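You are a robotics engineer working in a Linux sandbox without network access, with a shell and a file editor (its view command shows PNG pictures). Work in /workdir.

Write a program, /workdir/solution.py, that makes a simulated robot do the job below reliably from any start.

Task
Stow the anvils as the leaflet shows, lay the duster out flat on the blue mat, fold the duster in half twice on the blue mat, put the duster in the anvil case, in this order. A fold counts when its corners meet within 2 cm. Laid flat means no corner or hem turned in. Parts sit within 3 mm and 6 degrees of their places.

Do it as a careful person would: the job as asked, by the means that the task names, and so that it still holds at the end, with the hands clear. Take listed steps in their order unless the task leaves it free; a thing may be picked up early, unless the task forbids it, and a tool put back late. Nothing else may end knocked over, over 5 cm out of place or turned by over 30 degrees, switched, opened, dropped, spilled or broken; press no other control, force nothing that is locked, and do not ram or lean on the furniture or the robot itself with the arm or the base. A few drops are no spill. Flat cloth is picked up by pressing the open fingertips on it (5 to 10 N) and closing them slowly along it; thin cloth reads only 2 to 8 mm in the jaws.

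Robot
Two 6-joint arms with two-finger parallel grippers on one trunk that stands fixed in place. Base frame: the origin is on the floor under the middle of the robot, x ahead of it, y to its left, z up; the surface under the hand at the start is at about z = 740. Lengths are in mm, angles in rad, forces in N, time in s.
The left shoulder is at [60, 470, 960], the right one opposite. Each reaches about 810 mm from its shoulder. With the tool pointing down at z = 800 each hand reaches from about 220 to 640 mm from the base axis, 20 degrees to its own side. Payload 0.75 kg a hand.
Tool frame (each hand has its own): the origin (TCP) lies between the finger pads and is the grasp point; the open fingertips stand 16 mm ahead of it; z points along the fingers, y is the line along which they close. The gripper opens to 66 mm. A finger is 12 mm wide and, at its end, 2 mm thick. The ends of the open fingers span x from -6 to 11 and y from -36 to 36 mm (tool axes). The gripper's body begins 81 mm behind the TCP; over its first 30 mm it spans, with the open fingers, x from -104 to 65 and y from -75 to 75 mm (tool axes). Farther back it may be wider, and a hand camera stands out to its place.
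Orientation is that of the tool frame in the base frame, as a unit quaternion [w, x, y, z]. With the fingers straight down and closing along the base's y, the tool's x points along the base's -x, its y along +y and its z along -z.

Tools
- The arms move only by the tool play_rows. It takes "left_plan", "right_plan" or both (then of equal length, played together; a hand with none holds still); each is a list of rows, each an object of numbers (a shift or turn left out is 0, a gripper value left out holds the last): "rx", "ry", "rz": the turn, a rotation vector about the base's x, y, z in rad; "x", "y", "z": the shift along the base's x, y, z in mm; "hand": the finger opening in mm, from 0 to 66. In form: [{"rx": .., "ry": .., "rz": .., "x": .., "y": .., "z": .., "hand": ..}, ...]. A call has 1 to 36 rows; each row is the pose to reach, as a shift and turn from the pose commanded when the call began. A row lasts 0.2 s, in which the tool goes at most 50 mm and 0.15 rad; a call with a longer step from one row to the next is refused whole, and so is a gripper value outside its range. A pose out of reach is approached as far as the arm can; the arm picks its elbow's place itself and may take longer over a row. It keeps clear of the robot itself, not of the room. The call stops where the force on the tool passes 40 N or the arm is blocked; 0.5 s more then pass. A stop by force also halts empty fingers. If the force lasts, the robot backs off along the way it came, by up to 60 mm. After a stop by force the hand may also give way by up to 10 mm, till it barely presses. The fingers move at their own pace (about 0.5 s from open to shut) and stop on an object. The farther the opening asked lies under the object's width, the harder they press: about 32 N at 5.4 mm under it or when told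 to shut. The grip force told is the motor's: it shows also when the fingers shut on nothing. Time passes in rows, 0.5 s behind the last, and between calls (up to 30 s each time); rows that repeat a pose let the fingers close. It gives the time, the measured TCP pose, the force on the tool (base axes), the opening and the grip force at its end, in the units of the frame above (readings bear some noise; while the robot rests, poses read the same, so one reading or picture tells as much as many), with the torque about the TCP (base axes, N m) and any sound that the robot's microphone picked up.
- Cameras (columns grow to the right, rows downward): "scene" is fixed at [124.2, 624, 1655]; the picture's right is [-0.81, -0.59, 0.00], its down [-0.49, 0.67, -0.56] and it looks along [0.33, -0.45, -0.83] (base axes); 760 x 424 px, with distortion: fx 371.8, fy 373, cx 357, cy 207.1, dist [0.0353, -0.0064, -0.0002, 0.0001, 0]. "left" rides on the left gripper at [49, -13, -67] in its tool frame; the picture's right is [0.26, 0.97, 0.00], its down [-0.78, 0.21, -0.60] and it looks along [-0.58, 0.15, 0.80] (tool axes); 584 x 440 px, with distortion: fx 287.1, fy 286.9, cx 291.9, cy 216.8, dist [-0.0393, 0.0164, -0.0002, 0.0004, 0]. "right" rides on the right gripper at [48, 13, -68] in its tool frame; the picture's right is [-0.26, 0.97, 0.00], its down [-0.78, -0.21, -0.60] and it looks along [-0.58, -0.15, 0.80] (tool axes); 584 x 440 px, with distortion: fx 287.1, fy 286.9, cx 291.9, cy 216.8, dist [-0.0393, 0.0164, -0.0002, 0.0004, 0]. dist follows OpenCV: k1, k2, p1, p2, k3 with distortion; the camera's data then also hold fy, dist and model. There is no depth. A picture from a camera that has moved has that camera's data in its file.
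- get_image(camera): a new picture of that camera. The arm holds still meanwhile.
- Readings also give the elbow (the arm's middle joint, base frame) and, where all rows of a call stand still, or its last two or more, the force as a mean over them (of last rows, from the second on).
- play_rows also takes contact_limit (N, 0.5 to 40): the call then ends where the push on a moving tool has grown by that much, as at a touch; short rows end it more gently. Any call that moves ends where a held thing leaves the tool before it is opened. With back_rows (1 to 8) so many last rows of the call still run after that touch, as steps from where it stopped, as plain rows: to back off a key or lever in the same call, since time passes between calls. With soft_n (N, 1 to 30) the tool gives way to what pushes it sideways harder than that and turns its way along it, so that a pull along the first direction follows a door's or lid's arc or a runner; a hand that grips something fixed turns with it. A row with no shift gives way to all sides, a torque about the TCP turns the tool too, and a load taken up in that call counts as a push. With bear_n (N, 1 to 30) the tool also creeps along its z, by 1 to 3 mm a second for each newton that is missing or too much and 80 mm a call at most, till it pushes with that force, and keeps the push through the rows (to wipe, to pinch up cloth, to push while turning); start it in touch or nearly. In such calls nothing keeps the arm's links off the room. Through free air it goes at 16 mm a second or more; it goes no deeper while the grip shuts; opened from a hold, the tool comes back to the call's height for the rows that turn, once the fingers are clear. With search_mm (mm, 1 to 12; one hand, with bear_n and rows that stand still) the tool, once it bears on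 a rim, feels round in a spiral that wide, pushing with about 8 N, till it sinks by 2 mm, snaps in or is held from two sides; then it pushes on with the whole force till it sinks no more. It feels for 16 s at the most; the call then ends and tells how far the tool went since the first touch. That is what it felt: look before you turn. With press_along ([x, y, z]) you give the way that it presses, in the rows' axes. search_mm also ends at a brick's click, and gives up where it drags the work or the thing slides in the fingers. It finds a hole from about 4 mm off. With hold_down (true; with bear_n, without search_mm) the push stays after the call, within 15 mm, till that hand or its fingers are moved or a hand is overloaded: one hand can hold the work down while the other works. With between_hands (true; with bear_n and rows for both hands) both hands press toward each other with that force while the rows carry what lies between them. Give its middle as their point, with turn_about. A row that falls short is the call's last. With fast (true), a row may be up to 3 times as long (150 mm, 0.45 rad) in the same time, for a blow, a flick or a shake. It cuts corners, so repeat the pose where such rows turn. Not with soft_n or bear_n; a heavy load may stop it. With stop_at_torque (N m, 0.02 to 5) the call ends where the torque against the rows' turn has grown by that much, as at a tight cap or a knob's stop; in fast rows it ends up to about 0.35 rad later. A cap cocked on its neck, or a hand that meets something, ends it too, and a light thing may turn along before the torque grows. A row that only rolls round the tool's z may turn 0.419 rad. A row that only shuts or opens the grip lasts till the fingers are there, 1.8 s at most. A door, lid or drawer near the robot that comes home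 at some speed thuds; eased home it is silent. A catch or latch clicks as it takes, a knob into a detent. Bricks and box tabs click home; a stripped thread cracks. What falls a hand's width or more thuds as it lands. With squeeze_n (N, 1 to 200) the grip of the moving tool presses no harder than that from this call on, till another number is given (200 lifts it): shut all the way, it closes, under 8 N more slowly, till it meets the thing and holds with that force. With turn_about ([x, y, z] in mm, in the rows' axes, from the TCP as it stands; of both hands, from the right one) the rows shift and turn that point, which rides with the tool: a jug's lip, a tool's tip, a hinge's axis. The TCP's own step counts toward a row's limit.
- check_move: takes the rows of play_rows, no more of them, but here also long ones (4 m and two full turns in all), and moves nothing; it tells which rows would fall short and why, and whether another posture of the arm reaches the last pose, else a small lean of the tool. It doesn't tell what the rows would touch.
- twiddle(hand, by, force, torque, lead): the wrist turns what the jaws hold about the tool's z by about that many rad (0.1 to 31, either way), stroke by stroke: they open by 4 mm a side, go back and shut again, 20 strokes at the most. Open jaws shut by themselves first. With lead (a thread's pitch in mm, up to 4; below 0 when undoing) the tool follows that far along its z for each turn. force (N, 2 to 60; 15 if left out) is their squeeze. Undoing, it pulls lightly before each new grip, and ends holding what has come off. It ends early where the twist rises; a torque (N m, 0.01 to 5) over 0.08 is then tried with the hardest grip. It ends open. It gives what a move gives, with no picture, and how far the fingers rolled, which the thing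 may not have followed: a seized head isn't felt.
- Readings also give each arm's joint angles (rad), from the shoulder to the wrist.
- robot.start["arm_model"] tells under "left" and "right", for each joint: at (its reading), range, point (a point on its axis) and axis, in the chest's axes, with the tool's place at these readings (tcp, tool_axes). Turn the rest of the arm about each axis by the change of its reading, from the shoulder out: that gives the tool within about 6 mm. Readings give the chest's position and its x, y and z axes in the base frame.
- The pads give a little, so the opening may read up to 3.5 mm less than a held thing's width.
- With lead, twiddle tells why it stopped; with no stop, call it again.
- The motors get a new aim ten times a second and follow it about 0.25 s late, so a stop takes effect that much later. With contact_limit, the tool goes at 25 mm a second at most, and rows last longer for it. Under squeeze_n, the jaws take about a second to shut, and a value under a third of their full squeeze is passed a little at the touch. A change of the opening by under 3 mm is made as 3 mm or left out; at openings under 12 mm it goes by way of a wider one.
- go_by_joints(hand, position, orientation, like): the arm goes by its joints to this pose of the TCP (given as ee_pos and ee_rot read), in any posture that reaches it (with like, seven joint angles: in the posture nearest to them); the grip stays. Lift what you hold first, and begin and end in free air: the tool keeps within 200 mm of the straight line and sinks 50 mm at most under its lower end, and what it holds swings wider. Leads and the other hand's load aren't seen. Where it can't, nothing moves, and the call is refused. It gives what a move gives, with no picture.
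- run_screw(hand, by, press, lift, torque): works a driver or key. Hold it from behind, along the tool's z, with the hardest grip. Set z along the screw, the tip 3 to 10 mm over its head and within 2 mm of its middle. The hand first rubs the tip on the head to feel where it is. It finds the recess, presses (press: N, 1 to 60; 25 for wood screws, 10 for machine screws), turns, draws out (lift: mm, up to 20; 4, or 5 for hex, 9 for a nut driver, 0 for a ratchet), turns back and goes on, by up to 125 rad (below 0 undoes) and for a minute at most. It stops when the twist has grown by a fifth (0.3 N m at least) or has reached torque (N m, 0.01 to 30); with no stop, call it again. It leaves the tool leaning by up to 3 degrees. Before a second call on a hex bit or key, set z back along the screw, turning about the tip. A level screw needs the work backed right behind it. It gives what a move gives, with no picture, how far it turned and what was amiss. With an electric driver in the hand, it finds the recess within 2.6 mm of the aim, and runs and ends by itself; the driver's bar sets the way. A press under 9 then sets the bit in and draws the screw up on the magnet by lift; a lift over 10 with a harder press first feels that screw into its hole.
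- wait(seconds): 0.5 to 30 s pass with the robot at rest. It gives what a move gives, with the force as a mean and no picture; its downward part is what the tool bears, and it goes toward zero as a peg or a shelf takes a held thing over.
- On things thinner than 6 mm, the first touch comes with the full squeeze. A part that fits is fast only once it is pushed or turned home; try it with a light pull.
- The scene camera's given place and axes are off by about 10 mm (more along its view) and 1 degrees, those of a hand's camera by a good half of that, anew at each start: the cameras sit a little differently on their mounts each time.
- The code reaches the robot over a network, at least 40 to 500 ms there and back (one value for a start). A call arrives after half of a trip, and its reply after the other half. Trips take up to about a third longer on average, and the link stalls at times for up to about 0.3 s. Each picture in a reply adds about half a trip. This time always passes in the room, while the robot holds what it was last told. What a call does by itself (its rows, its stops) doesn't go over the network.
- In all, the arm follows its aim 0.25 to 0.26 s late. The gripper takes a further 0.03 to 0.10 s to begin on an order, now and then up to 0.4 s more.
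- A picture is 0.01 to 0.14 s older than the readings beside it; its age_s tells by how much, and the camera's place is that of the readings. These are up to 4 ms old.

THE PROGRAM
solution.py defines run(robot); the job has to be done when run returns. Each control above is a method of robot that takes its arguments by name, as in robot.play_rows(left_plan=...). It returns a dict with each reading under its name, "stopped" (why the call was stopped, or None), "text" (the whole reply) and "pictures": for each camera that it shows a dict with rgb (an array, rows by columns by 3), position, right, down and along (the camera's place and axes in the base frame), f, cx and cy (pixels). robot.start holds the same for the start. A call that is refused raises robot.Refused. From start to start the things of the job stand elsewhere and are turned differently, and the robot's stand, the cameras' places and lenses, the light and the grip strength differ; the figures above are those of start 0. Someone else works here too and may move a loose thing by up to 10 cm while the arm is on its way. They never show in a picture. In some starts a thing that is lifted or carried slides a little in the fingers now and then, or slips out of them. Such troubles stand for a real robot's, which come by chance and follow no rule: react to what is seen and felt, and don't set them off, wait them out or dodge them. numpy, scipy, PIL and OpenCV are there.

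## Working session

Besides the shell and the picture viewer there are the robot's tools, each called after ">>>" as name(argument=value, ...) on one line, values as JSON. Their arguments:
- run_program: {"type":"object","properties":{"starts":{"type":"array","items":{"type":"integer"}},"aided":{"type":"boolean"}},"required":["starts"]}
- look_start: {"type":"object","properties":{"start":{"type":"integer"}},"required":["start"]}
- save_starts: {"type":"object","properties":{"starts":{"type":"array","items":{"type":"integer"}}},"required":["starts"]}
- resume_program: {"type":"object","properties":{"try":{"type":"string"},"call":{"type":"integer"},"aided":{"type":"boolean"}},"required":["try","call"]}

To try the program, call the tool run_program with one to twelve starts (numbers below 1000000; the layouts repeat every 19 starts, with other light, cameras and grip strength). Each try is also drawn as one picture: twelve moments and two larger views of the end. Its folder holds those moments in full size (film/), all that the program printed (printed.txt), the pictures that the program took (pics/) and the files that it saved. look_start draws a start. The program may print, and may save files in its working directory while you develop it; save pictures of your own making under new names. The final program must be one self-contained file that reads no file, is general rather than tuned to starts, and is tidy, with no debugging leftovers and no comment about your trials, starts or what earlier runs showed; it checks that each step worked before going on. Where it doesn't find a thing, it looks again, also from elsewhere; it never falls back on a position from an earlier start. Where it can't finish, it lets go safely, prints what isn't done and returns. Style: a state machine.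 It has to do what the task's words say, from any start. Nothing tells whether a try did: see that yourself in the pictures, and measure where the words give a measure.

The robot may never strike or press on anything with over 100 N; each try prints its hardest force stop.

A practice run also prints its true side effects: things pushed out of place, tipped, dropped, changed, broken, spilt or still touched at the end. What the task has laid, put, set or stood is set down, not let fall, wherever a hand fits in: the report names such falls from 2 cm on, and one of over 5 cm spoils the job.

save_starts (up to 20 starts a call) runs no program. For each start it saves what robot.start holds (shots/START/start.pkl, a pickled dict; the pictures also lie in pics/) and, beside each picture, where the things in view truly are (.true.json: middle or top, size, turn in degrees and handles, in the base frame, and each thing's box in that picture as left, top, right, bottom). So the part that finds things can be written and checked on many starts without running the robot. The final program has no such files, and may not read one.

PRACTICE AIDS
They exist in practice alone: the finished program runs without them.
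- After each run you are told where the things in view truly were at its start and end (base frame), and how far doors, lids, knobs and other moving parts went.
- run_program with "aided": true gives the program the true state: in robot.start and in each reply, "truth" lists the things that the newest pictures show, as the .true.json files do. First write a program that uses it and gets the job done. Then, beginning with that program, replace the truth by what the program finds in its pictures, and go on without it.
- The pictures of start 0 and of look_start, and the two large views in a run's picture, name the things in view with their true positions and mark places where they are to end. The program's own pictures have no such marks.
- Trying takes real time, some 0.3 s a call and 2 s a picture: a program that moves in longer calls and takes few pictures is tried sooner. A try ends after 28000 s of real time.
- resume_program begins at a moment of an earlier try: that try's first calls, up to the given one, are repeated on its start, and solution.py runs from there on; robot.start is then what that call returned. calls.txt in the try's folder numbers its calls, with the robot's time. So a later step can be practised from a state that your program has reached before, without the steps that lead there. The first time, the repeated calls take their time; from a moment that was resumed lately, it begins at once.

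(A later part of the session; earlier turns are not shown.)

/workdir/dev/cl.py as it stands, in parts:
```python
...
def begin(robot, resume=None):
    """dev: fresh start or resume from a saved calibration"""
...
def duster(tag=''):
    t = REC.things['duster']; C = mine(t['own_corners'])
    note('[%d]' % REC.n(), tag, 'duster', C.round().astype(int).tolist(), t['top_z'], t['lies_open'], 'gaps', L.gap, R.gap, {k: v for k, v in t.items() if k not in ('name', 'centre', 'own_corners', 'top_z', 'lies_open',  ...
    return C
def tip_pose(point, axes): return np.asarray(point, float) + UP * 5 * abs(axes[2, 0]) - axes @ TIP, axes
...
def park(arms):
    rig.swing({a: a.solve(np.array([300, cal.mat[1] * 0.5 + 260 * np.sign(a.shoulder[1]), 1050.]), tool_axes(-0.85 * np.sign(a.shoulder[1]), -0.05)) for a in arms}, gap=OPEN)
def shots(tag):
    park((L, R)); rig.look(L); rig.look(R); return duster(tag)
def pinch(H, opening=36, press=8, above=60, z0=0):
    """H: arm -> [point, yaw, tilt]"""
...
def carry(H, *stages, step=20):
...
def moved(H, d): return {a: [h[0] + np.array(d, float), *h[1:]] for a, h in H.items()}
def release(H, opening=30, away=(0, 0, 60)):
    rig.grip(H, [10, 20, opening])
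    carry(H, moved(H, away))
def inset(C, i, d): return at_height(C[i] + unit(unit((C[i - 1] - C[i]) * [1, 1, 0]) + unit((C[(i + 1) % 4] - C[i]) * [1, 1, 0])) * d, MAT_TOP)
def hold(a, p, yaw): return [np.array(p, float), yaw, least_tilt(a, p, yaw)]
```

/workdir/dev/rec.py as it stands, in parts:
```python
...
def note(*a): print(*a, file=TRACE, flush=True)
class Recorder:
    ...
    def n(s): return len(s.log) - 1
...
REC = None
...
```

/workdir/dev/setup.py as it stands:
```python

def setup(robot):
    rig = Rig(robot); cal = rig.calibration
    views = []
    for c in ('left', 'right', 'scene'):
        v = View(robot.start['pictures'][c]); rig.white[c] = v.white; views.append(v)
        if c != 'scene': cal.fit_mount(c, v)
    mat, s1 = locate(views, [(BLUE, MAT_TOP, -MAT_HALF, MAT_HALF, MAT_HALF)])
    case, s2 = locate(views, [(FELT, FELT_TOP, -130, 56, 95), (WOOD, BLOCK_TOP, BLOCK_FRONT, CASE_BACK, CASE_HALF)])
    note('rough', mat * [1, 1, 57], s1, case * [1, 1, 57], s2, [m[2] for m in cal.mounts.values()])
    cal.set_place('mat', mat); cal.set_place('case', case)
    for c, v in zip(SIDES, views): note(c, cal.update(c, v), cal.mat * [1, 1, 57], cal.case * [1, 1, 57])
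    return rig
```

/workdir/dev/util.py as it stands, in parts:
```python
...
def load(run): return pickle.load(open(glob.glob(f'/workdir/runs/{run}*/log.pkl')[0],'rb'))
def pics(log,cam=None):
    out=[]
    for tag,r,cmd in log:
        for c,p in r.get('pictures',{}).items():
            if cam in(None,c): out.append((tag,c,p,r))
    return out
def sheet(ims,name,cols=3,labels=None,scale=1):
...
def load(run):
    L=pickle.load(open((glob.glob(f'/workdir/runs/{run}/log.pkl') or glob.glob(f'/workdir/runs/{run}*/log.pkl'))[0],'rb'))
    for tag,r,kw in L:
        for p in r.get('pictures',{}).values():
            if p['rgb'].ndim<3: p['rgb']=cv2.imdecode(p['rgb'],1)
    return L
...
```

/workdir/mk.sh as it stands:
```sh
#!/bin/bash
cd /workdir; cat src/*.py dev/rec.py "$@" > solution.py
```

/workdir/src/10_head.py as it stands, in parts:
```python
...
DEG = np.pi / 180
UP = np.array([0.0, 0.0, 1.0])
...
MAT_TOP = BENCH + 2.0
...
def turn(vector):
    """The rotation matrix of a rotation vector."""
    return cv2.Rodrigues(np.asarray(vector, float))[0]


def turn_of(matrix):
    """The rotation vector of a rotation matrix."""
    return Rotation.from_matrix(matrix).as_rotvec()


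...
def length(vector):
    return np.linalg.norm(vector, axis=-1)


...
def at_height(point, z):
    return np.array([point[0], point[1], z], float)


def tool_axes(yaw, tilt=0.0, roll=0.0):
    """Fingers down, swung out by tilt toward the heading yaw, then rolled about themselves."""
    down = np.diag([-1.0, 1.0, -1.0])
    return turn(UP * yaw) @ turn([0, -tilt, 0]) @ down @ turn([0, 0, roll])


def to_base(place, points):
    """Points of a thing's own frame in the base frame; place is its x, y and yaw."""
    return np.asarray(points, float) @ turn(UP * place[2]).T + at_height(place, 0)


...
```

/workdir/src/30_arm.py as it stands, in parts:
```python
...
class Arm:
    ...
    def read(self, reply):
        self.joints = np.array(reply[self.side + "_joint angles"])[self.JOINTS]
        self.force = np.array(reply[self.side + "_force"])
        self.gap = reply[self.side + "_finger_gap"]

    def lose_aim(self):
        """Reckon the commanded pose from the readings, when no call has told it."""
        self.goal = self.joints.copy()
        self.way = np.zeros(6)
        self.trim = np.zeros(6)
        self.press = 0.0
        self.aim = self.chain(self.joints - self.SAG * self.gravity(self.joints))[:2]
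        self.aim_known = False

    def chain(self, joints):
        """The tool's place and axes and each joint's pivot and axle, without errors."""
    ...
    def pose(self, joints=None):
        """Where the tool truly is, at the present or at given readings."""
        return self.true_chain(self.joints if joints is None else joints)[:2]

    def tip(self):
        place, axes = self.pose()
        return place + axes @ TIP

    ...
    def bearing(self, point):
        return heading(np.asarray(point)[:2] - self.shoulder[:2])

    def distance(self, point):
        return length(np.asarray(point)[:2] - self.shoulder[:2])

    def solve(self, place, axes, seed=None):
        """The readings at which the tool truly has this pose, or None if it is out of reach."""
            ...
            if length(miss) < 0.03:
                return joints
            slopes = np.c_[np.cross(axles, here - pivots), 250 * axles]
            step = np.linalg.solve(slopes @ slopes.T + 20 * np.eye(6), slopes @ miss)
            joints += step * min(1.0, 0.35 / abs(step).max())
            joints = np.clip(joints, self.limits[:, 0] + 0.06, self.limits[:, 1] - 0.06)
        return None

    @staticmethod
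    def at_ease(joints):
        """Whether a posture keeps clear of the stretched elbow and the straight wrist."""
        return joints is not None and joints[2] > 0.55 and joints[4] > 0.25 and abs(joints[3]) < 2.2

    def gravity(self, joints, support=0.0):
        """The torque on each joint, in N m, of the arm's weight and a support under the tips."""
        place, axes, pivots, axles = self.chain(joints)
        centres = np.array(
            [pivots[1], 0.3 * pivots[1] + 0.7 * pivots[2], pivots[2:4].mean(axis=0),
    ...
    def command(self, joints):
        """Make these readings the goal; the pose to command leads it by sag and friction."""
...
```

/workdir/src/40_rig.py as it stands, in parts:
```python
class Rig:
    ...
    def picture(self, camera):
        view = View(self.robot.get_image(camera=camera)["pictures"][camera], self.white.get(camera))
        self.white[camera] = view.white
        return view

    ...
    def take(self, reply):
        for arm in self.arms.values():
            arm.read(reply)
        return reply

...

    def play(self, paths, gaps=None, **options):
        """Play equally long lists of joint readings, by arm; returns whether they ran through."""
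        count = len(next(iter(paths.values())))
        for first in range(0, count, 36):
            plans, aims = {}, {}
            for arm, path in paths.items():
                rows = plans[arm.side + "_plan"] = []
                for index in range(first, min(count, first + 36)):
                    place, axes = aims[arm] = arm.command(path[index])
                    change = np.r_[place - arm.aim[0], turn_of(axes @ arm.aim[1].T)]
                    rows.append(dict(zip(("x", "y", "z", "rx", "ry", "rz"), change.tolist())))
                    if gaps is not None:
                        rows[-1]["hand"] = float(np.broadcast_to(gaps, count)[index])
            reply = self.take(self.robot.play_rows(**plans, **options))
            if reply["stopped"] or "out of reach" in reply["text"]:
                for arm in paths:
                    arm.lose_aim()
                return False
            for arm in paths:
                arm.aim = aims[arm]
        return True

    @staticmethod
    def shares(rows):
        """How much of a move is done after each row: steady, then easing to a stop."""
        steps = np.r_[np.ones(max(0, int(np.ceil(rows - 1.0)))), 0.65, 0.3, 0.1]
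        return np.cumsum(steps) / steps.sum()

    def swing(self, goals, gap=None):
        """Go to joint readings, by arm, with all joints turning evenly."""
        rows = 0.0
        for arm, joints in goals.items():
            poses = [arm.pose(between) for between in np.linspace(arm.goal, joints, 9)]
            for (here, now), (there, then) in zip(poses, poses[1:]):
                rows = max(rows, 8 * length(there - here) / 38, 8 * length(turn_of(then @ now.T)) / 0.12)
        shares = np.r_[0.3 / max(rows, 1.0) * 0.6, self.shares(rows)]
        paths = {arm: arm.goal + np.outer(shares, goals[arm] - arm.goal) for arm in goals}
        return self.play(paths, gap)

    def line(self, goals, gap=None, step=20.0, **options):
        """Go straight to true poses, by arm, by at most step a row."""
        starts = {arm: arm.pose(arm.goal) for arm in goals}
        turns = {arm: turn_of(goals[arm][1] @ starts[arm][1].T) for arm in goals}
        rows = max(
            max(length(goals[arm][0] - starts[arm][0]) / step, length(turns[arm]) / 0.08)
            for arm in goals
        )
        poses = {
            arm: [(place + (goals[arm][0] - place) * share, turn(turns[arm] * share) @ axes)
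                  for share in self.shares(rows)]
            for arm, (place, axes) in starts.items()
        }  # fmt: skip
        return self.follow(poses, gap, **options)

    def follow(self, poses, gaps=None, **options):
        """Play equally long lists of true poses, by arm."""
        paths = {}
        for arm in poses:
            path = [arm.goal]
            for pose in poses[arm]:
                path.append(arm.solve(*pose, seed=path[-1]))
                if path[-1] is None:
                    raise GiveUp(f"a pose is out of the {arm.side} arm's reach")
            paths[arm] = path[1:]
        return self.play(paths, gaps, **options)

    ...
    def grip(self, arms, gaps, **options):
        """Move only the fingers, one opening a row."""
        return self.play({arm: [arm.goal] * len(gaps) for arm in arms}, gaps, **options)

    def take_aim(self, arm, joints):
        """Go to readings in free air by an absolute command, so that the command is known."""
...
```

>>> run_program(starts=[8,12,13,0], aided=true)

```text
start 8: the program ran to its end; ended at 64 s after 36 calls; force stops 0; side effects: ac cloth is still touched; picture: runs/008_start8/film.png
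truly, at the start (base frame, mm): flat anvil middle [300.0, 152.0, 760.0], turned -82.0 degrees; vee anvil middle [372.0, 379.0, 763.0], turned -30.0 degrees; ball anvil middle [335.0, 251.0, 765.0], turned 136.0 degrees; spot anvil middle [295.0, 94.0, 767.0], turned 74.0 degrees; duster middle [537.0, -457.0, 738.0], its own corners [[441.0, -576.0, 667.0], [709.0, -558.0, 742.0], [630.0, -286.0, 743.0], [361.0, -370.0, 741.0]], 96% lying open; blue mat top [485.0, -125.0, 742.0], turned -90.0 degrees; anvil case top [488.0, 195.0, 748.0], turned -90.0 degrees; anvil case middle [525.0, 195.0, 760.0], turned -90.0 degrees
truly, at the end (base frame, mm): flat anvil middle [300.0, 152.0, 760.0], turned -82.0 degrees; vee anvil middle [372.0, 379.0, 763.0], turned -30.0 degrees; ball anvil middle [335.0, 251.0, 765.0], turned 136.0 degrees; spot anvil middle [295.0, 94.0, 767.0], turned 74.0 degrees; duster middle [426.0, -282.0, 743.0], its own corners [[231.0, -329.0, 745.0], [460.0, -473.0, 742.0], [614.0, -234.0, 743.0], [368.0, -112.0, 754.0]], 95% lying open; blue mat top [485.0, -125.0, 742.0], turned -90.0 degrees; anvil case top [488.0, 195.0, 748.0], turned -90.0 degrees; anvil case middle [525.0, 195.0, 760.0], turned -90.0 degrees
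turn self.play(paths, gaps, **options)
           ~~~~~~~~~^^^^^^^^^^^^^^^^^^^^^^^^
  File "solution.py", line 625, in play
    reply = self.take(self.robot.play_rows(**plans, **options))
                      ~~~~~~~~~~~~~~~~~~~~^^^^^^^^^^^^^^^^^^^^
  File "solution.py", line 731, in call
    r = getattr(s._r, name)(**kw); s.last = r; s.keep(r)
           ~~~~~~~~~~~~^^
Refused: row 1 steps farther than a row can; nothing moved

real 123 s, cpu 2 s

start 12: the program ran to its end; ended at 58 s after 30 calls; force stops 0; side effects: ac cloth is still touched; picture: runs/008_start12/film.png
truly, at the start (base frame, mm): flat anvil middle [311.0, 203.0, 760.0], turned -113.0 degrees; vee anvil middle [361.0, 377.0, 763.0], turned -47.0 degrees; ball anvil middle [484.0, 415.0, 765.0], turned 87.0 degrees; spot anvil middle [315.0, 99.0, 767.0], turned -71.0 degrees; duster middle [481.0, -409.0, 741.0], its own corners [[334.0, -554.0, 741.0], [616.0, -556.0, 742.0], [623.0, -273.0, 743.0], [341.0, -270.0, 743.0]], 100% lying open; blue mat top [485.0, -125.0, 742.0], turned -90.0 degrees; anvil case top [488.0, 195.0, 748.0], turned -90.0 degrees; anvil case middle [525.0, 195.0, 760.0], turned -90.0 degrees
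truly, at the end (base frame, mm): flat anvil middle [311.0, 203.0, 760.0], turned -113.0 degrees; vee anvil middle [361.0, 377.0, 763.0], turned -47.0 degrees; ball anvil middle [484.0, 415.0, 765.0], turned 87.0 degrees; spot anvil middle [315.0, 99.0, 767.0], turned -71.0 degrees; duster middle [414.0, -300.0, 743.0], its own corners [[225.0, -372.0, 747.0], [467.0, -488.0, 742.0], [598.0, -235.0, 743.0], [345.0, -133.0, 743.0]], 97% lying open; blue mat top [485.0, -125.0, 742.0], turned -90.0 degrees; anvil case top [488.0, 195.0, 748.0], turned -90.0 degrees; anvil case middle [525.0, 195.0, 760.0], turned -90.0 degrees
real 108 s, cpu 2 s

start 13: the program ran to its end; ended at 55 s after 30 calls; force stops 0; side effects: ac cloth is still touched; picture: runs/008_start13/film.png
truly, at the start (base frame, mm): flat anvil middle [312.0, 223.0, 760.0], turned -93.0 degrees; vee anvil middle [310.0, 330.0, 763.0], turned 54.0 degrees; ball anvil middle [324.0, 406.0, 765.0], turned -50.0 degrees; spot anvil middle [292.0, 152.0, 767.0], turned -79.0 degrees; duster middle [540.0, -427.0, 734.0], its own corners [[354.0, -520.0, 733.0], [618.0, -519.0, 637.0], [718.0, -351.0, 741.0], [452.0, -257.0, 745.0]], 88% lying open; blue mat top [485.0, -75.0, 742.0], turned -90.0 degrees; anvil case top [488.0, 245.0, 748.0], turned -90.0 degrees; anvil case middle [525.0, 245.0, 760.0], turned -90.0 degrees
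truly, at the end (base frame, mm): flat anvil middle [312.0, 223.0, 760.0], turned -93.0 degrees; ball anvil middle [324.0, 406.0, 765.0], turned -50.0 degrees; spot anvil middle [292.0, 152.0, 767.0], turned -79.0 degrees; duster middle [476.0, -266.0, 742.0], its own corners [[284.0, -322.0, 746.0], [514.0, -458.0, 742.0], [665.0, -217.0, 743.0], [421.0, -85.0, 743.0]], 98% lying open; blue mat top [485.0, -75.0, 742.0], turned -90.0 degrees; anvil case top [488.0, 245.0, 748.0], turned -90.0 degrees; anvil case middle [525.0, 245.0, 760.0], turned -90.0 degrees; leaflet middle [856.0, -41.0, 873.0], turned -74.0 degrees
real 95 s, cpu 2 s

start 0: the program ran to its end; ended at 53 s after 31 calls; force stops 0; side effects: none; picture: runs/008_start0/film.png
truly, at the start (base frame, mm): flat anvil middle [343.0, 333.0, 760.0], turned -102.0 degrees; vee anvil middle [315.0, 492.0, 763.0], turned 25.0 degrees; ball anvil middle [454.0, 553.0, 765.0], turned -93.0 degrees; spot anvil middle [284.0, 243.0, 767.0], turned -85.0 degrees; duster middle [484.0, -240.0, 741.0], its own corners [[300.0, -336.0, 741.0], [569.0, -420.0, 742.0], [658.0, -151.0, 743.0], [390.0, -67.0, 743.0]], 100% lying open; blue mat top [485.0, 25.0, 742.0], turned -90.0 degrees; anvil case top [488.0, 345.0, 748.0], turned -90.0 degrees; anvil case middle [525.0, 345.0, 760.0], turned -90.0 degrees
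truly, at the end (base frame, mm): flat anvil middle [343.0, 333.0, 760.0], turned -102.0 degrees; vee anvil middle [315.0, 492.0, 763.0], turned 25.0 degrees; ball anvil middle [454.0, 553.0, 765.0], turned -93.0 degrees; spot anvil middle [284.0, 243.0, 767.0], turned -85.0 degrees; duster middle [463.0, -229.0, 744.0], its own corners [[278.0, -287.0, 741.0], [521.0, -410.0, 742.0], [643.0, -154.0, 743.0], [382.0, -65.0, 744.0]], 93% lying open; blue mat top [485.0, 25.0, 742.0], turned -90.0 degrees; anvil case top [488.0, 345.0, 748.0], turned -90.0 degrees; anvil case middle [525.0, 345.0, 760.0], turned -90.0 degrees
real 98 s, cpu 2 s
```

```bash
cd /workdir && for s in 8 12 13 0; do tail -n +4 runs/008_start$s/trace.txt | cut -c1-170 | grep -v '^  File\|^    \|^Trace'; done; python3 - <<'E'
import sys; sys.path.insert(0,'/workdir/dev')
from util import *
ims=[]
for s in (12,13,0):
    P=pics(load(f'008_start{s}'))
    ims+=[p[2]['rgb'] for p in P[-3:]]
sheet(ims,'tmp/a.png',3,scale=0.8)
E
```

```text
[13] start duster [[449, -573, 667], [717, -553, 742], [636, -282, 743], [368, -368, 741]] 745.0 0.96 gaps 66.0 66.0 {}
   press right [ 384.9 -378.4  741.9] [ 387.6 -377.3  742. ] [45.  0.] [ 1.3 -0.3  7.6] 4.4 6
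   press right [ 385.1 -378.4  741.9] [ 387.6 -377.3  742. ] [45.  0.] [ 1.2 -0.5 10.8] 4.4 11.8
   press right [ 385.1 -378.4  741.9] [ 387.6 -377.3  742. ] [45.  0.] [ 1.8  0.2 11.3] 4.4 14.4
   shut right [ 386.1 -380.2  741.9] 2.4 [-1.7 -1.6 12.2]
[22] dragged duster [[236, -332, 741], [480, -475, 742], [625, -231, 743], [381, -130, 744]] 762.0 1.0 gaps 66.0 2.4 {}
[27] released duster [[237, -332, 741], [480, -475, 742], [625, -230, 743], [378, -113, 743]] 758.0 1.0 gaps 66.0 66.0 {}
   press left [ 384.6 -137.8  747.4] [ 384.8 -136.6  742. ] [-55.  33.] [-1.8  3.   6.6] 3.4 6
   press right [ 258.8 -326.5  741.6] [ 261.2 -326.   742. ] [11.9  0. ] [ 0.7  1.2 10.8] 4.6 6
   press left [ 384.6 -137.2  746.7] [ 384.8 -136.6  742. ] [-55.  33.] [-3.   5.5  9.2] 3.4 11.8
   press right [ 259.2 -326.3  741.6] [ 261.2 -326.   742. ] [11.9  0. ] [ 0.4  0.6 10.6] 4.6 8.799999999999999
   press left [ 384.3 -137.8  746.8] [ 384.8 -136.6  742. ] [-55.  33.] [-4.   7.1 11.7] 3.4 15.000000000000002
   press right [ 259.5 -326.1  741.5] [ 261.2 -326.   742. ] [11.9  0. ] [ 3.1  0.3 14.7] 4.6 11.799999999999999
   shut left [ 385.4 -138.   747.1] 1.6 [-2.9  6.1  8.9]
   shut right [ 259.8 -324.7  741.5] 5.6 [1.1 1.3 9.8]
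Refused: row 1 steps farther than a row can; nothing moved

[13] start duster [[340, -554, 741], [622, -555, 742], [627, -272, 743], [345, -270, 743]] 744.0 1.0 gaps 66.0 66.0 {}
   press right [ 359.1 -287.2  744.1] [ 360.7 -285.5  742. ] [45.  0.] [-4.8 -3.  16.4] 3.5 6
   shut right [ 362.9 -289.1  744.1] 7.2 [-3.7 -4.3 16.7]
[19] dragged duster [[230, -373, 740], [486, -490, 742], [606, -234, 743], [358, -145, 743]] 758.0 1.0 gaps 66.0 2.1 {}
[24] released duster [[230, -373, 740], [487, -490, 742], [607, -233, 743], [353, -136, 743]] 756.0 1.0 gaps 66.0 66.0 {}
   press left [ 360.2 -161.4  749.6] [ 362.  -159.2  742. ] [-55.  36.] [-4.5 10.7 11. ] 3.8 6
   press right [ 253.3 -366.4  742.5] [ 253.7 -365.1  742. ] [17.3  0. ] [ 0.5  0.  10.9] 3.7 6
   shut left [ 357.  -165.   749.6] 0.0 [-5.8 13.1  8.2]
   shut right [ 253.3 -365.4  742.5] 2.2 [-0.6  1.9  8.1]
[13] start duster [[354, -520, 733], [618, -519, 637], [717, -351, 741], [451, -257, 745]] 745.0 0.88 gaps 65.9 65.9 {}
   press right [ 458.  -277.4  742.9] [ 460.5 -276.8  742. ] [45.  0.] [ 0.9  0.3 13. ] 4.4 6
   shut right [ 458.1 -279.4  742.7] 6.3 [-7.9 -4.5 10.6]
[19] dragged duster [[281, -324, 741], [527, -461, 742], [666, -215, 743], [440, -101, 772]] 772.0 1.0 gaps 65.9 1.9 {}
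[24] released duster [[281, -324, 741], [528, -461, 742], [666, -214, 743], [426, -85, 756]] 759.0 1.0 gaps 65.9 65.9 {}
   press left [ 432.2 -109.9  748.2] [ 432.7 -108.9  742. ] [-55.  33.] [-10.2  14.8   9.9] 2.8 6
   press right [ 302.9 -319.5  742.6] [ 305.6 -317.5  742. ] [13.7  0. ] [-2.2 -2.7 12.8] 4.2 6
   shut left [ 432.1 -112.4  747.1] 0.0 [ 2.1 -4.7  7.5]
   shut right [ 304.6 -317.5  742.8] 2.1 [ 0.7  0.7 10.1]
[13] start duster [[302, -338, 741], [571, -421, 742], [659, -152, 743], [391, -69, 743]] 744.0 1.0 gaps 65.9 65.9 {}
   press left [401.6 -90.5 748. ] [402.3 -90.8 742. ] [-55.  21.] [-2.1  2.9  4.2] 3.2 6
   press right [ 322.5 -327.6  741.7] [ 324.  -326.4  742. ] [26.6  0. ] [-0.8 -0.3  9.3] 3.6 6
   press left [402.  -90.8 747.4] [402.3 -90.8 742. ] [-55.  21.] [-6.6 10.4 12.3] 3.2 14.0
   press right [ 322.8 -327.5  741.7] [ 324.  -326.4  742. ] [26.6  0. ] [-0.5 -0.5 12.6] 3.6 9.299999999999999
  [18] play_rows stopped in row 6 (left hand): the held thing left the tool; the commanded pose is now the measured one ['stopped in row 6 (left hand): the held thing lef
   shut left [395.9 -95.5 747.3] 5.9 [-1.   1.3  1.4]
   shut right [ 322.9 -325.7  741.8] 5.5 [0.8 0.6 6.5]
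[21] hang duster [[280, -289, 741], [523, -411, 742], [644, -155, 743], [383, -67, 744]] 765.0 0.93 gaps 5.5 5.5 {}
[24] laid duster [[280, -289, 741], [523, -411, 742], [644, -155, 743], [383, -67, 744]] 765.0 0.93 gaps 5.5 5.5 {}
[30] released duster [[280, -289, 741], [523, -411, 742], [644, -155, 743], [383, -67, 744]] 765.0 0.93 gaps 65.9 65.9 {}
```

View /workdir/tmp/a.png

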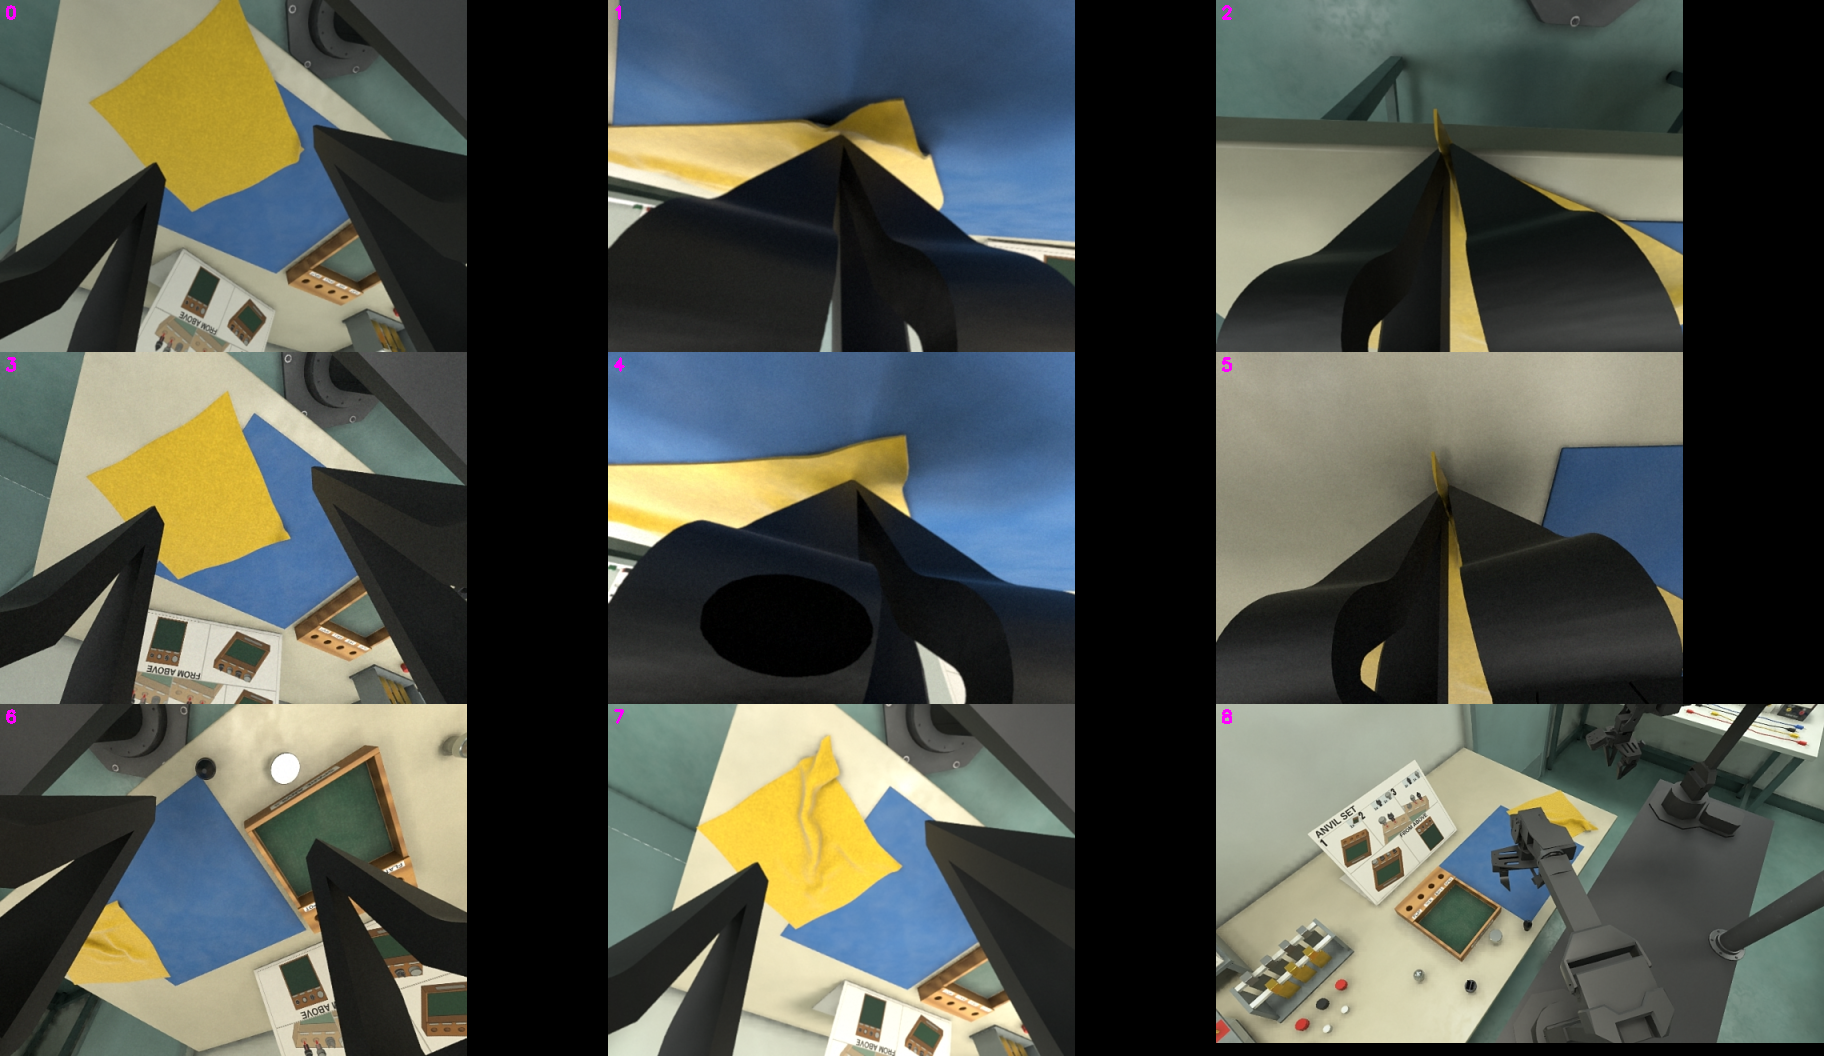

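```bash
cd /workdir && cat > dev/e6.py <<'E'
def main(robot):
    begin(robot); C = shots('start')
    g = inset(C, 3, 25); yaw = 50 * DEG
    H = {R: hold(R, g, yaw)}
    if not pinch(H): return
    H = carry(H, moved(H, (0, 5, 15)), {R: hold(R, (440, 130, 755), yaw)}); duster('dragged')
    release(H); C = shots('released')
    rng = np.random.default_rng(int(abs(g[0]) * 100)); last = None
    for k in range(18):
        tilt = rng.choice([0, 12, 24, 36]) * DEG
        for t in range(3000):
            u, v = rng.uniform(0.13, 0.87, 2); p = at_height(C[0] + u * (C[1] - C[0]) + v * (C[3] - C[0]), MAT_TOP)
            a = (L, R)[k % 6 > 2]
            if abs(p[1] - cal.mat[1]) > 180 or p[0] < 310 or a.distance(p) > 585 + 200 * np.sin(tilt): continue
            yaw = a.bearing(p) + rng.uniform(-1, 1) * (0.3 if t < 500 else 1.0)
            qs = [a.solve(*tip_pose(p + UP * z, tool_axes(yaw, tilt))) for z in (0, 50)]
            if all(a.at_ease(q) for q in qs): break
        else: continue
        if last not in (None, a): park((last,))
        last = a
        op = rng.choice([30, 45, 60]); pr = rng.choice([5, 9, 14])
        H = {a: [p, yaw, tilt]}; n0 = REC.n()
        pinch(H, op, pr, above=50); g1 = a.gap; f = a.force[2]; z = a.tip()[2] - 5 * np.sin(tilt); known = a.aim_known
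        if not known: rig.line({a: a.pose()}, gap=0)
        rig.picture(a.side); n = REC.n()
        H2 = carry(H, moved(H, (0, 0, 25))); g2 = a.gap; top = REC.things['duster']['top_z']
        note('RESULT', a.side, 'tilt', round(tilt / DEG), 'open', op, 'press', pr, 'fz', f, 'z %.1f' % z, 'gaps', g1, g2, 'top', top, known, 'pic', n, 'dist %.0f' % a.distance(p))
        H2 = carry(H2, moved(H, (0, 0, 2))); rig.grip(H2, [10, 25, 40, 55, 66]); carry(H2, moved(H2, (0, 0, 50)))
        if not a.aim_known: rig.take_aim(a, a.solve(*tip_pose(p + UP * 90, tool_axes(yaw, tilt))))
        C = duster()
    shots('end')
E
./mk.sh dev/setup.py dev/cl.py dev/e6.py
```

```text
(no output)
```

>>> run_program(starts=[8,12,13,0], aided=true)

```text
start 8: the program ran to its end; ended at 430 s after 186 calls; force stops 0; side effects: ac cloth is still touched; picture: runs/009_start8/film.png
truly, at the start (base frame, mm): flat anvil middle [300.0, 152.0, 760.0], turned -82.0 degrees; vee anvil middle [372.0, 379.0, 763.0], turned -30.0 degrees; ball anvil middle [335.0, 251.0, 765.0], turned 136.0 degrees; spot anvil middle [295.0, 94.0, 767.0], turned 74.0 degrees; duster middle [537.0, -457.0, 738.0], its own corners [[441.0, -576.0, 667.0], [709.0, -558.0, 742.0], [630.0, -286.0, 743.0], [361.0, -370.0, 741.0]], 96% lying open; blue mat top [485.0, -125.0, 742.0], turned -90.0 degrees; anvil case top [488.0, 195.0, 748.0], turned -90.0 degrees; anvil case middle [525.0, 195.0, 760.0], turned -90.0 degrees
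truly, at the end (base frame, mm): flat anvil middle [300.0, 152.0, 760.0], turned -82.0 degrees; vee anvil middle [372.0, 379.0, 763.0], turned -30.0 degrees; ball anvil middle [335.0, 251.0, 765.0], turned 136.0 degrees; spot anvil middle [295.0, 94.0, 767.0], turned 74.0 degrees; duster middle [417.0, -10.0, 750.0], its own corners [[308.0, -40.0, 743.0], [372.0, -150.0, 743.0], [573.0, -57.0, 743.0], [400.0, 135.0, 741.0]], 56% lying open; blue mat top [485.0, -125.0, 742.0], turned -90.0 degrees; anvil case top [493.0, 234.0, 748.0], turned -99.0 degrees; anvil case middle [530.0, 228.0, 760.0], turned -99.0 degrees
turn self.play(paths, gaps, **options)
           ~~~~~~~~~^^^^^^^^^^^^^^^^^^^^^^^^
  File "solution.py", line 625, in play
    reply = self.take(self.robot.play_rows(**plans, **options))
                      ~~~~~~~~~~~~~~~~~~~~^^^^^^^^^^^^^^^^^^^^
  File "solution.py", line 731, in call
    r = getattr(s._r, name)(**kw); s.last = r; s.keep(r)
           ~~~~~~~~~~~~^^
Refused: row 1 steps farther than a row can; nothing moved

real 1210 s, cpu 3 s

start 12: the program ran to its end; ended at 527 s after 205 calls; force stops 0; side effects: none; picture: runs/009_start12/film.png
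truly, at the start (base frame, mm): flat anvil middle [311.0, 203.0, 760.0], turned -113.0 degrees; vee anvil middle [361.0, 377.0, 763.0], turned -47.0 degrees; ball anvil middle [484.0, 415.0, 765.0], turned 87.0 degrees; spot anvil middle [315.0, 99.0, 767.0], turned -71.0 degrees; duster middle [481.0, -409.0, 741.0], its own corners [[334.0, -554.0, 741.0], [616.0, -556.0, 742.0], [623.0, -273.0, 743.0], [341.0, -270.0, 743.0]], 100% lying open; blue mat top [485.0, -125.0, 742.0], turned -90.0 degrees; anvil case top [488.0, 195.0, 748.0], turned -90.0 degrees; anvil case middle [525.0, 195.0, 760.0], turned -90.0 degrees
truly, at the end (base frame, mm): flat anvil middle [311.0, 203.0, 760.0], turned -113.0 degrees; vee anvil middle [361.0, 377.0, 763.0], turned -47.0 degrees; ball anvil middle [484.0, 415.0, 765.0], turned 87.0 degrees; spot anvil middle [315.0, 99.0, 767.0], turned -71.0 degrees; duster middle [426.0, -25.0, 749.0], its own corners [[251.0, -28.0, 750.0], [406.0, -174.0, 744.0], [593.0, -46.0, 743.0], [418.0, 91.0, 741.0]], 63% lying open; blue mat top [485.0, -125.0, 742.0], turned -90.0 degrees; anvil case top [496.0, 237.0, 748.0], turned -98.0 degrees; anvil case middle [533.0, 232.0, 760.0], turned -98.0 degrees
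real 1397 s, cpu 4 s

start 13: the program ran to its end; ended at 49 s after 26 calls; force stops 0; side effects: none; picture: runs/009_start13/film.png
truly, at the start (base frame, mm): flat anvil middle [312.0, 223.0, 760.0], turned -93.0 degrees; vee anvil middle [310.0, 330.0, 763.0], turned 54.0 degrees; ball anvil middle [324.0, 406.0, 765.0], turned -50.0 degrees; spot anvil middle [292.0, 152.0, 767.0], turned -79.0 degrees; duster middle [540.0, -427.0, 734.0], its own corners [[354.0, -520.0, 733.0], [618.0, -519.0, 637.0], [718.0, -351.0, 741.0], [452.0, -257.0, 745.0]], 88% lying open; blue mat top [485.0, -75.0, 742.0], turned -90.0 degrees; anvil case top [488.0, 245.0, 748.0], turned -90.0 degrees; anvil case middle [525.0, 245.0, 760.0], turned -90.0 degrees
truly, at the end (base frame, mm): flat anvil middle [312.0, 223.0, 760.0], turned -93.0 degrees; vee anvil middle [310.0, 330.0, 763.0], turned 54.0 degrees; ball anvil middle [324.0, 406.0, 765.0], turned -50.0 degrees; spot anvil middle [292.0, 152.0, 767.0], turned -79.0 degrees; duster middle [531.0, -418.0, 736.0], its own corners [[345.0, -510.0, 741.0], [609.0, -518.0, 648.0], [708.0, -340.0, 741.0], [449.0, -249.0, 754.0]], 90% lying open; blue mat top [485.0, -75.0, 742.0], turned -90.0 degrees; anvil case top [487.0, 246.0, 748.0], turned -90.0 degrees; anvil case middle [524.0, 246.0, 760.0], turned -90.0 degrees
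real 76 s, cpu 2 s

start 0: the program ran to its end; ended at 444 s after 208 calls; force stops 0; side effects: none; picture: runs/009_start0/film.png
truly, at the start (base frame, mm): flat anvil middle [343.0, 333.0, 760.0], turned -102.0 degrees; vee anvil middle [315.0, 492.0, 763.0], turned 25.0 degrees; ball anvil middle [454.0, 553.0, 765.0], turned -93.0 degrees; spot anvil middle [284.0, 243.0, 767.0], turned -85.0 degrees; duster middle [484.0, -240.0, 741.0], its own corners [[300.0, -336.0, 741.0], [569.0, -420.0, 742.0], [658.0, -151.0, 743.0], [390.0, -67.0, 743.0]], 100% lying open; blue mat top [485.0, 25.0, 742.0], turned -90.0 degrees; anvil case top [488.0, 345.0, 748.0], turned -90.0 degrees; anvil case middle [525.0, 345.0, 760.0], turned -90.0 degrees
truly, at the end (base frame, mm): flat anvil middle [343.0, 333.0, 760.0], turned -102.0 degrees; vee anvil middle [315.0, 492.0, 763.0], turned 25.0 degrees; ball anvil middle [454.0, 553.0, 765.0], turned -93.0 degrees; spot anvil middle [284.0, 243.0, 767.0], turned -85.0 degrees; duster middle [449.0, -30.0, 749.0], its own corners [[284.0, -18.0, 743.0], [507.0, -170.0, 743.0], [608.0, -25.0, 744.0], [400.0, 112.0, 743.0]], 62% lying open; blue mat top [485.0, 25.0, 742.0], turned -90.0 degrees; anvil case top [488.0, 345.0, 748.0], turned -90.0 degrees; anvil case middle [525.0, 345.0, 760.0], turned -90.0 degrees
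real 1262 s, cpu 3 s
```

```bash
cd /workdir && for s in 8 12 0; do grep RESULT runs/009_start$s/trace.txt | sed "s/RESULT/$s/"; done | sort -k4,4n -k6,6n -k8,8n; grep -h 'play_rows' runs/009_*/trace.txt | cut -c1-110 | head -20; tail -8 runs/009_start13/trace.txt | cut -c1-200
```

```text
12 left tilt 0 open 30 press 5 fz 11.0 z 745.2 gaps 4.4 2.1 top 789.0 True pic 99 dist 567
8 left tilt 0 open 30 press 5 fz 11.6 z 745.7 gaps 5.6 2.0 top 780.0 True pic 39 dist 581
0 right tilt 0 open 30 press 14 fz 16.4 z 744.6 gaps 2.7 0.0 top 773.0 True pic 190 dist 538
12 right tilt 0 open 45 press 5 fz 9.0 z 745.4 gaps 5.6 2.2 top 775.0 True pic 141 dist 551
0 left tilt 0 open 45 press 9 fz 9.2 z 745.9 gaps 4.3 3.9 top 783.0 True pic 152 dist 553
12 left tilt 0 open 45 press 9 fz 15.9 z 746.0 gaps 4.9 2.2 top 778.0 True pic 160 dist 548
8 right tilt 0 open 45 press 9 fz 11.0 z 745.0 gaps 8.0 2.4 top 781.0 True pic 116 dist 577
12 right tilt 0 open 45 press 14 fz 13.4 z 744.6 gaps 2.7 0.0 top 774.0 True pic 179 dist 497
0 right tilt 0 open 60 press 5 fz 8.5 z 745.5 gaps 3.9 3.9 top 797.0 True pic 180 dist 575
8 left tilt 0 open 60 press 5 fz 11.1 z 745.5 gaps 6.4 2.4 top 785.0 True pic 48 dist 568
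8 right tilt 0 open 60 press 9 fz 11.6 z 744.8 gaps 10.0 3.6 top 785.0 True pic 134 dist 573
0 left tilt 0 open 60 press 14 fz 13.6 z 744.7 gaps 3.9 2.7 top 793.0 True pic 48 dist 530
12 left tilt 0 open 60 press 14 fz 0.9 z 745.3 gaps 25.6 2.0 top 787.0 False pic 40 dist 573
0 right tilt 12 open 30 press 5 fz 9.1 z 744.5 gaps 2.0 2.0 top 778.0 True pic 120 dist 536
12 right tilt 12 open 30 press 9 fz 12.0 z 744.5 gaps 8.8 1.5 top 778.0 True pic 79 dist 608
8 left tilt 12 open 30 press 9 fz 11.9 z 745.0 gaps 7.2 2.0 top 782.0 True pic 30 dist 612
8 left tilt 12 open 30 press 9 fz 13.4 z 744.7 gaps 5.6 2.0 top 782.0 True pic 163 dist 591
8 right tilt 12 open 30 press 9 fz 13.0 z 743.5 gaps 5.2 0.0 top 770.0 True pic 58 dist 516
12 right tilt 12 open 45 press 5 fz 8.9 z 743.1 gaps 3.5 3.4 top 789.0 True pic 198 dist 507
8 right tilt 12 open 45 press 5 fz 8.5 z 743.6 gaps 4.8 2.4 top 783.0 True pic 125 dist 508
0 right tilt 12 open 45 press 14 fz 15.5 z 744.1 gaps 6.2 2.3 top 785.0 True pic 201 dist 616
12 left tilt 12 open 60 press 14 fz 15.8 z 745.9 gaps 4.7 3.3 top 791.0 True pic 151 dist 588
0 left tilt 24 open 30 press 5 fz 6.1 z 745.4 gaps 2.0 2.0 top 775.0 True pic 170 dist 580
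0 right tilt 24 open 30 press 5 fz 8.7 z 744.0 gaps 7.0 6.6 top 778.0 True pic 61 dist 579
12 right tilt 24 open 30 press 5 fz 6.5 z 746.3 gaps 7.1 1.7 top 781.0 True pic 189 dist 628
8 left tilt 24 open 30 press 5 fz 9.3 z 746.4 gaps 4.0 1.6 top 781.0 True pic 105 dist 619
0 right tilt 24 open 30 press 9 fz 7.6 z 744.0 gaps 0.0 0.0 top 770.0 True pic 79 dist 531
12 right tilt 24 open 30 press 14 fz 14.6 z 743.6 gaps 8.2 2.1 top 776.0 True pic 70 dist 566
8 right tilt 24 open 30 press 14 fz 15.2 z 743.5 gaps 7.2 2.0 top 777.0 True pic 174 dist 498
0 left tilt 24 open 45 press 5 fz 5.4 z 745.9 gaps 2.0 2.0 top 793.0 True pic 110 dist 590
8 left tilt 24 open 45 press 5 fz 8.0 z 746.2 gaps 3.2 2.4 top 783.0 True pic 96 dist 619
0 right tilt 24 open 45 press 9 fz 12.2 z 744.4 gaps 3.1 2.0 top 781.0 True pic 132 dist 598
0 right tilt 24 open 45 press 9 fz 6.8 z 744.7 gaps 2.0 2.0 top 785.0 True pic 70 dist 556
12 left tilt 24 open 45 press 9 fz 11.9 z 744.8 gaps 4.7 2.0 top 779.0 True pic 110 dist 650
0 left tilt 24 open 60 press 5 fz 6.8 z 745.5 gaps 1.6 0.8 top 775.0 True pic 101 dist 633
0 left tilt 24 open 60 press 9 fz 9.0 z 745.4 gaps 2.3 2.3 top 789.0 True pic 39 dist 543
12 right tilt 24 open 60 press 9 fz 1.8 z 743.9 gaps 33.5 2.2 top 779.0 False pic 121 dist 524
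12 right tilt 24 open 60 press 14 fz 11.5 z 744.6 gaps 2.0 2.0 top 778.0 True pic 60 dist 506
8 left tilt 24 open 60 press 14 fz 14.2 z 745.3 gaps 6.0 2.4 top 783.0 True pic 145 dist 636
12 left tilt 36 open 30 press 5 fz 8.1 z 746.2 gaps 1.8 1.8 top 780.0 True pic 90 dist 687
0 right tilt 36 open 30 press 14 fz 15.8 z 743.0 gaps 6.2 2.0 top 776.0 True pic 142 dist 650
0 left tilt 36 open 45 press 5 fz 6.3 z 745.9 gaps 0.0 0.0 top 770.0 True pic 161 dist 676
12 left tilt 36 open 45 press 5 fz 6.3 z 746.0 gaps 4.4 2.1 top 790.0 True pic 50 dist 572
12 left tilt 36 open 45 press 5 fz 8.1 z 745.9 gaps 5.0 1.9 top 779.0 True pic 30 dist 685
12 right tilt 36 open 45 press 5 fz 9.6 z 744.1 gaps 3.2 3.0 top 792.0 True pic 132 dist 552
8 left tilt 36 open 45 press 5 fz 8.8 z 745.5 gaps 2.8 2.0 top 783.0 True pic 87 dist 591
8 left tilt 36 open 45 press 9 fz 9.8 z 745.2 gaps 3.2 2.8 top 783.0 True pic 154 dist 633
12 left tilt 36 open 60 press 5 fz 7.8 z 746.1 gaps 4.2 2.2 top 777.0 True pic 169 dist 630
8 right tilt 36 open 60 press 5 fz 5.6 z 743.6 gaps 7.2 7.2 top 799.0 True pic 68 dist 631
8 right tilt 36 open 60 press 5 fz 6.7 z 744.6 gaps 2.0 2.0 top 784.0 True pic 77 dist 561
0 left tilt 36 open 60 press 9 fz 10.9 z 747.0 gaps 0.0 0.0 top 772.0 True pic 92 dist 640
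0 left tilt 36 open 60 press 9 fz 11.5 z 744.8 gaps 2.7 2.0 top 778.0 True pic 30 dist 671
  [191] play_rows stopped in row 3 (right hand): the held thing left the tool; the commanded pose is now the m
  [38] play_rows stopped in row 7 (left hand): the held thing left the tool; the commanded pose is now the mea
  [119] play_rows stopped in row 5 (right hand): the held thing left the tool; the commanded pose is now the m
  [180] play_rows stopped in row 4 (right hand): the held thing left the tool; the commanded pose is now the m
  [17] play_rows stopped in row 6 (right hand): the held thing left the tool; the commanded pose is now the me
  [59] play_rows stopped in row 4 (right hand): the held thing left the tool; the commanded pose is now the me
    reply = self.take(self.robot.play_rows(**plans, **options))
right 154 [479.3 -76.5  -1.5] [528.2 242.9  -1.5]
[13] start duster [[354, -521, 733], [618, -520, 637], [718, -351, 741], [452, -258, 745]] 745.0 0.88 gaps 65.9 65.9 {}
   press right [ 458.2 -282.2  742.6] [ 462.2 -280.2  742. ] [50.  0.] [-4.3 -2.2 11.6] 4.0 6
  [17] play_rows stopped in row 6 (right hand): the held thing left the tool; the commanded pose is now the measured one ['stopped in row 6 (right hand): the held thing left the tool; the commanded po
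   shut right [ 462.4 -284.   743. ] 6.3 [-1.4 -0.7  1.9]
[18] dragged duster [[345, -511, 741], [609, -519, 648], [708, -340, 741], [449, -250, 754]] 754.0 0.9 gaps 65.9 6.3 {}
[23] released duster [[346, -510, 741], [610, -517, 648], [708, -339, 741], [449, -249, 754]] 754.0 0.9 gaps 65.9 65.9 {}
[26] end duster [[346, -510, 741], [610, -517, 648], [709, -338, 741], [449, -248, 754]] 754.0 0.9 gaps 65.9 65.9 {}
```

```bash
cd /workdir && grep -h 'dragged' runs/009_*/trace.txt | cut -c1-130; python3 - <<'E'
import json,glob
seen={}
for n in range(19):
    for f in glob.glob(f'/workdir/shots/{n}/pics/*.true.json'):
        d=json.load(open(f))
        for t in (d if isinstance(d,list) else d.get('things',d.get('truth'))):
            seen.setdefault(n,{})[t['name']]=t
    s=seen[n]; print(n,s['blue mat']['top'][1],{k:v for k,v in s.get('leaflet',{}).items() if k in('centre','yaw','turn','size')},[[round(x) for x in c[:2]] for c in s['duster']['own_corners']] if 'duster' in s else None)
E
python3 - <<'E'
s=open('/workdir/src/40_rig.py').read()
a=s.index('    def play('); b=s.index('    @staticmethod\n    def shares')
s=s[:a]+'''    def play(self, paths, gaps=None, **options):
        """Play equally long lists of joint readings, by arm; returns whether they ran through."""
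        steps, last = [], {arm: arm.aim for arm in paths}
        for index, readings in enumerate(zip(*paths.values())):
            aims = {arm: arm.command(joints) for arm, joints in zip(paths, readings)}
            parts = 1 + int(max(rows_between(last[arm], aims[arm], 48, 0.145) for arm in paths))
            for share in np.arange(1, parts + 1) / parts:
                poses = {arm: between(last[arm], aims[arm], share) for arm in paths}
                steps.append((poses, gaps[index] if np.ndim(gaps) else gaps))
            last = aims
        for first in range(0, len(steps), 36):
            plans = {arm.side + "_plan": [] for arm in paths}
            for poses, gap in steps[first : first + 36]:
                for arm, (place, axes) in poses.items():
                    change = np.r_[place - arm.aim[0], turn_of(axes @ arm.aim[1].T)]
                    row = dict(zip(("x", "y", "z", "rx", "ry", "rz"), change.tolist()))
                    if gap is not None:
                        row["hand"] = float(gap)
                    plans[arm.side + "_plan"].append(row)
            reply = self.take(self.robot.play_rows(**plans, **options))
            if reply["stopped"] or "out of reach" in reply["text"]:
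                for arm in paths:
                    arm.lose_aim()
                return False
            for arm in paths:
                arm.aim = poses[arm]
        return True

'''+s[b:]
a=s.index('    def line('); b=s.index('    def follow(')
s=s[:a]+'''    def line(self, goals, gap=None, step=20.0, **options):
        """Go straight to true poses, by arm, by at most step a row."""
        starts = {arm: arm.pose(arm.goal) for arm in goals}
        shares = self.shares(max(rows_between(starts[arm], goals[arm], step, 0.08) for arm in goals))
        poses = {arm: [between(starts[arm], goals[arm], share) for share in shares] for arm in goals}
        return self.follow(poses, gap, **options)

'''+s[b:]
s=s.replace('''            poses = [arm.pose(between) for between in np.linspace(arm.goal, joints, 9)]
            for (here, now), (there, then) in zip(poses, poses[1:]):
                rows = max(rows, 8 * length(there - here) / 38, 8 * length(turn_of(then @ now.T)) / 0.12)
''','''            poses = [arm.pose(stage) for stage in np.linspace(arm.goal, joints, 9)]
            rows = max(rows, *(8 * rows_between(*pair, 38, 0.12) for pair in zip(poses, poses[1:])))
''')
open('/workdir/src/40_rig.py','w').write(s)
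s=open('/workdir/src/10_head.py').read()
s=s.replace('''def to_base(place, points):''','''def between(start, end, share):
    """The pose at a share of the way from one pose to another."""
    axes = turn(turn_of(end[1] @ start[1].T) * share) @ start[1]
    return start[0] + (end[0] - start[0]) * share, axes


def rows_between(start, end, shift, angle):
    """How many rows of at most this shift and angle lead from one pose to another."""
    return max(length(end[0] - start[0]) / shift, length(turn_of(end[1] @ start[1].T)) / angle)


def to_base(place, points):''')
open('/workdir/src/10_head.py','w').write(s)
s=open('/workdir/src/30_arm.py').read()
s=s.replace('''"""Reckon the commanded pose from the readings, when no call has told it."""''','''"""Take the measured pose for the commanded one, as the robot does after a stop."""''').replace("self.chain(self.joints - self.SAG * self.gravity(self.joints))[:2]","self.chain(self.joints)[:2]")
open('/workdir/src/30_arm.py','w').write(s)
E
```

```text
[18] dragged duster [[249, -31, 741], [455, -222, 741], [645, -12, 743], [443, 144, 757]] 778.0 1.0 gaps 65.9 2.3 {}
[18] dragged duster [[242, -17, 741], [430, -226, 744], [638, -32, 743], [449, 131, 750]] 775.0 0.98 gaps 66.0 2.5 {}
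[18] dragged duster [[345, -511, 741], [609, -519, 648], [708, -340, 741], [449, -250, 754]] 754.0 0.9 gaps 65.9 6.3 {}
[20] dragged duster [[336, -99, 743], [424, -221, 744], [636, -33, 743], [441, 133, 749]] 772.0 0.85 gaps 66.0 2.4 {}
0 25.0 {} [[300, -336], [569, -420], [658, -151], [390, -67]]
1 -25.0 {} [[356, -469], [636, -471], [619, -232], [338, -255]]
2 -25.0 {} [[395, -478], [673, -474], [713, -237], [434, -202]]
3 75.0 {} [[472, -396], [729, -286], [618, -25], [361, -139]]
4 -25.0 {} [[322, -475], [598, -470], [658, -262], [381, -207]]
5 -125.0 {'centre': [801.0, 82.0, 873.0], 'size': [420.0, 193.0, 265.0], 'yaw': -88.0} [[284, -545], [565, -539], [565, -256], [284, -261]]
6 -125.0 {} [[336, -491], [600, -587], [702, -324], [439, -227]]
7 -25.0 {} [[348, -487], [625, -459], [584, -179], [306, -224]]
8 -125.0 {} [[441, -576], [709, -558], [630, -286], [361, -370]]
9 -25.0 {} [[287, -476], [566, -481], [597, -221], [317, -195]]
10 -25.0 {} [[395, -440], [674, -402], [641, -121], [362, -158]]
11 25.0 {} [[270, -426], [547, -422], [602, -202], [325, -152]]
12 -125.0 {} [[334, -554], [616, -556], [623, -273], [341, -270]]
13 -75.0 {} [[354, -520], [618, -519], [718, -351], [452, -257]]
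14 -125.0 {} [[365, -511], [629, -587], [732, -344], [468, -247]]
15 -25.0 {} [[254, -390], [523, -475], [613, -206], [344, -121]]
16 -25.0 {} [[316, -428], [594, -475], [645, -196], [368, -149]]
17 -25.0 {} [[318, -471], [590, -468], [664, -286], [390, -219]]
18 -25.0 {} [[270, -417], [524, -475], [649, -280], [393, -161]]
```

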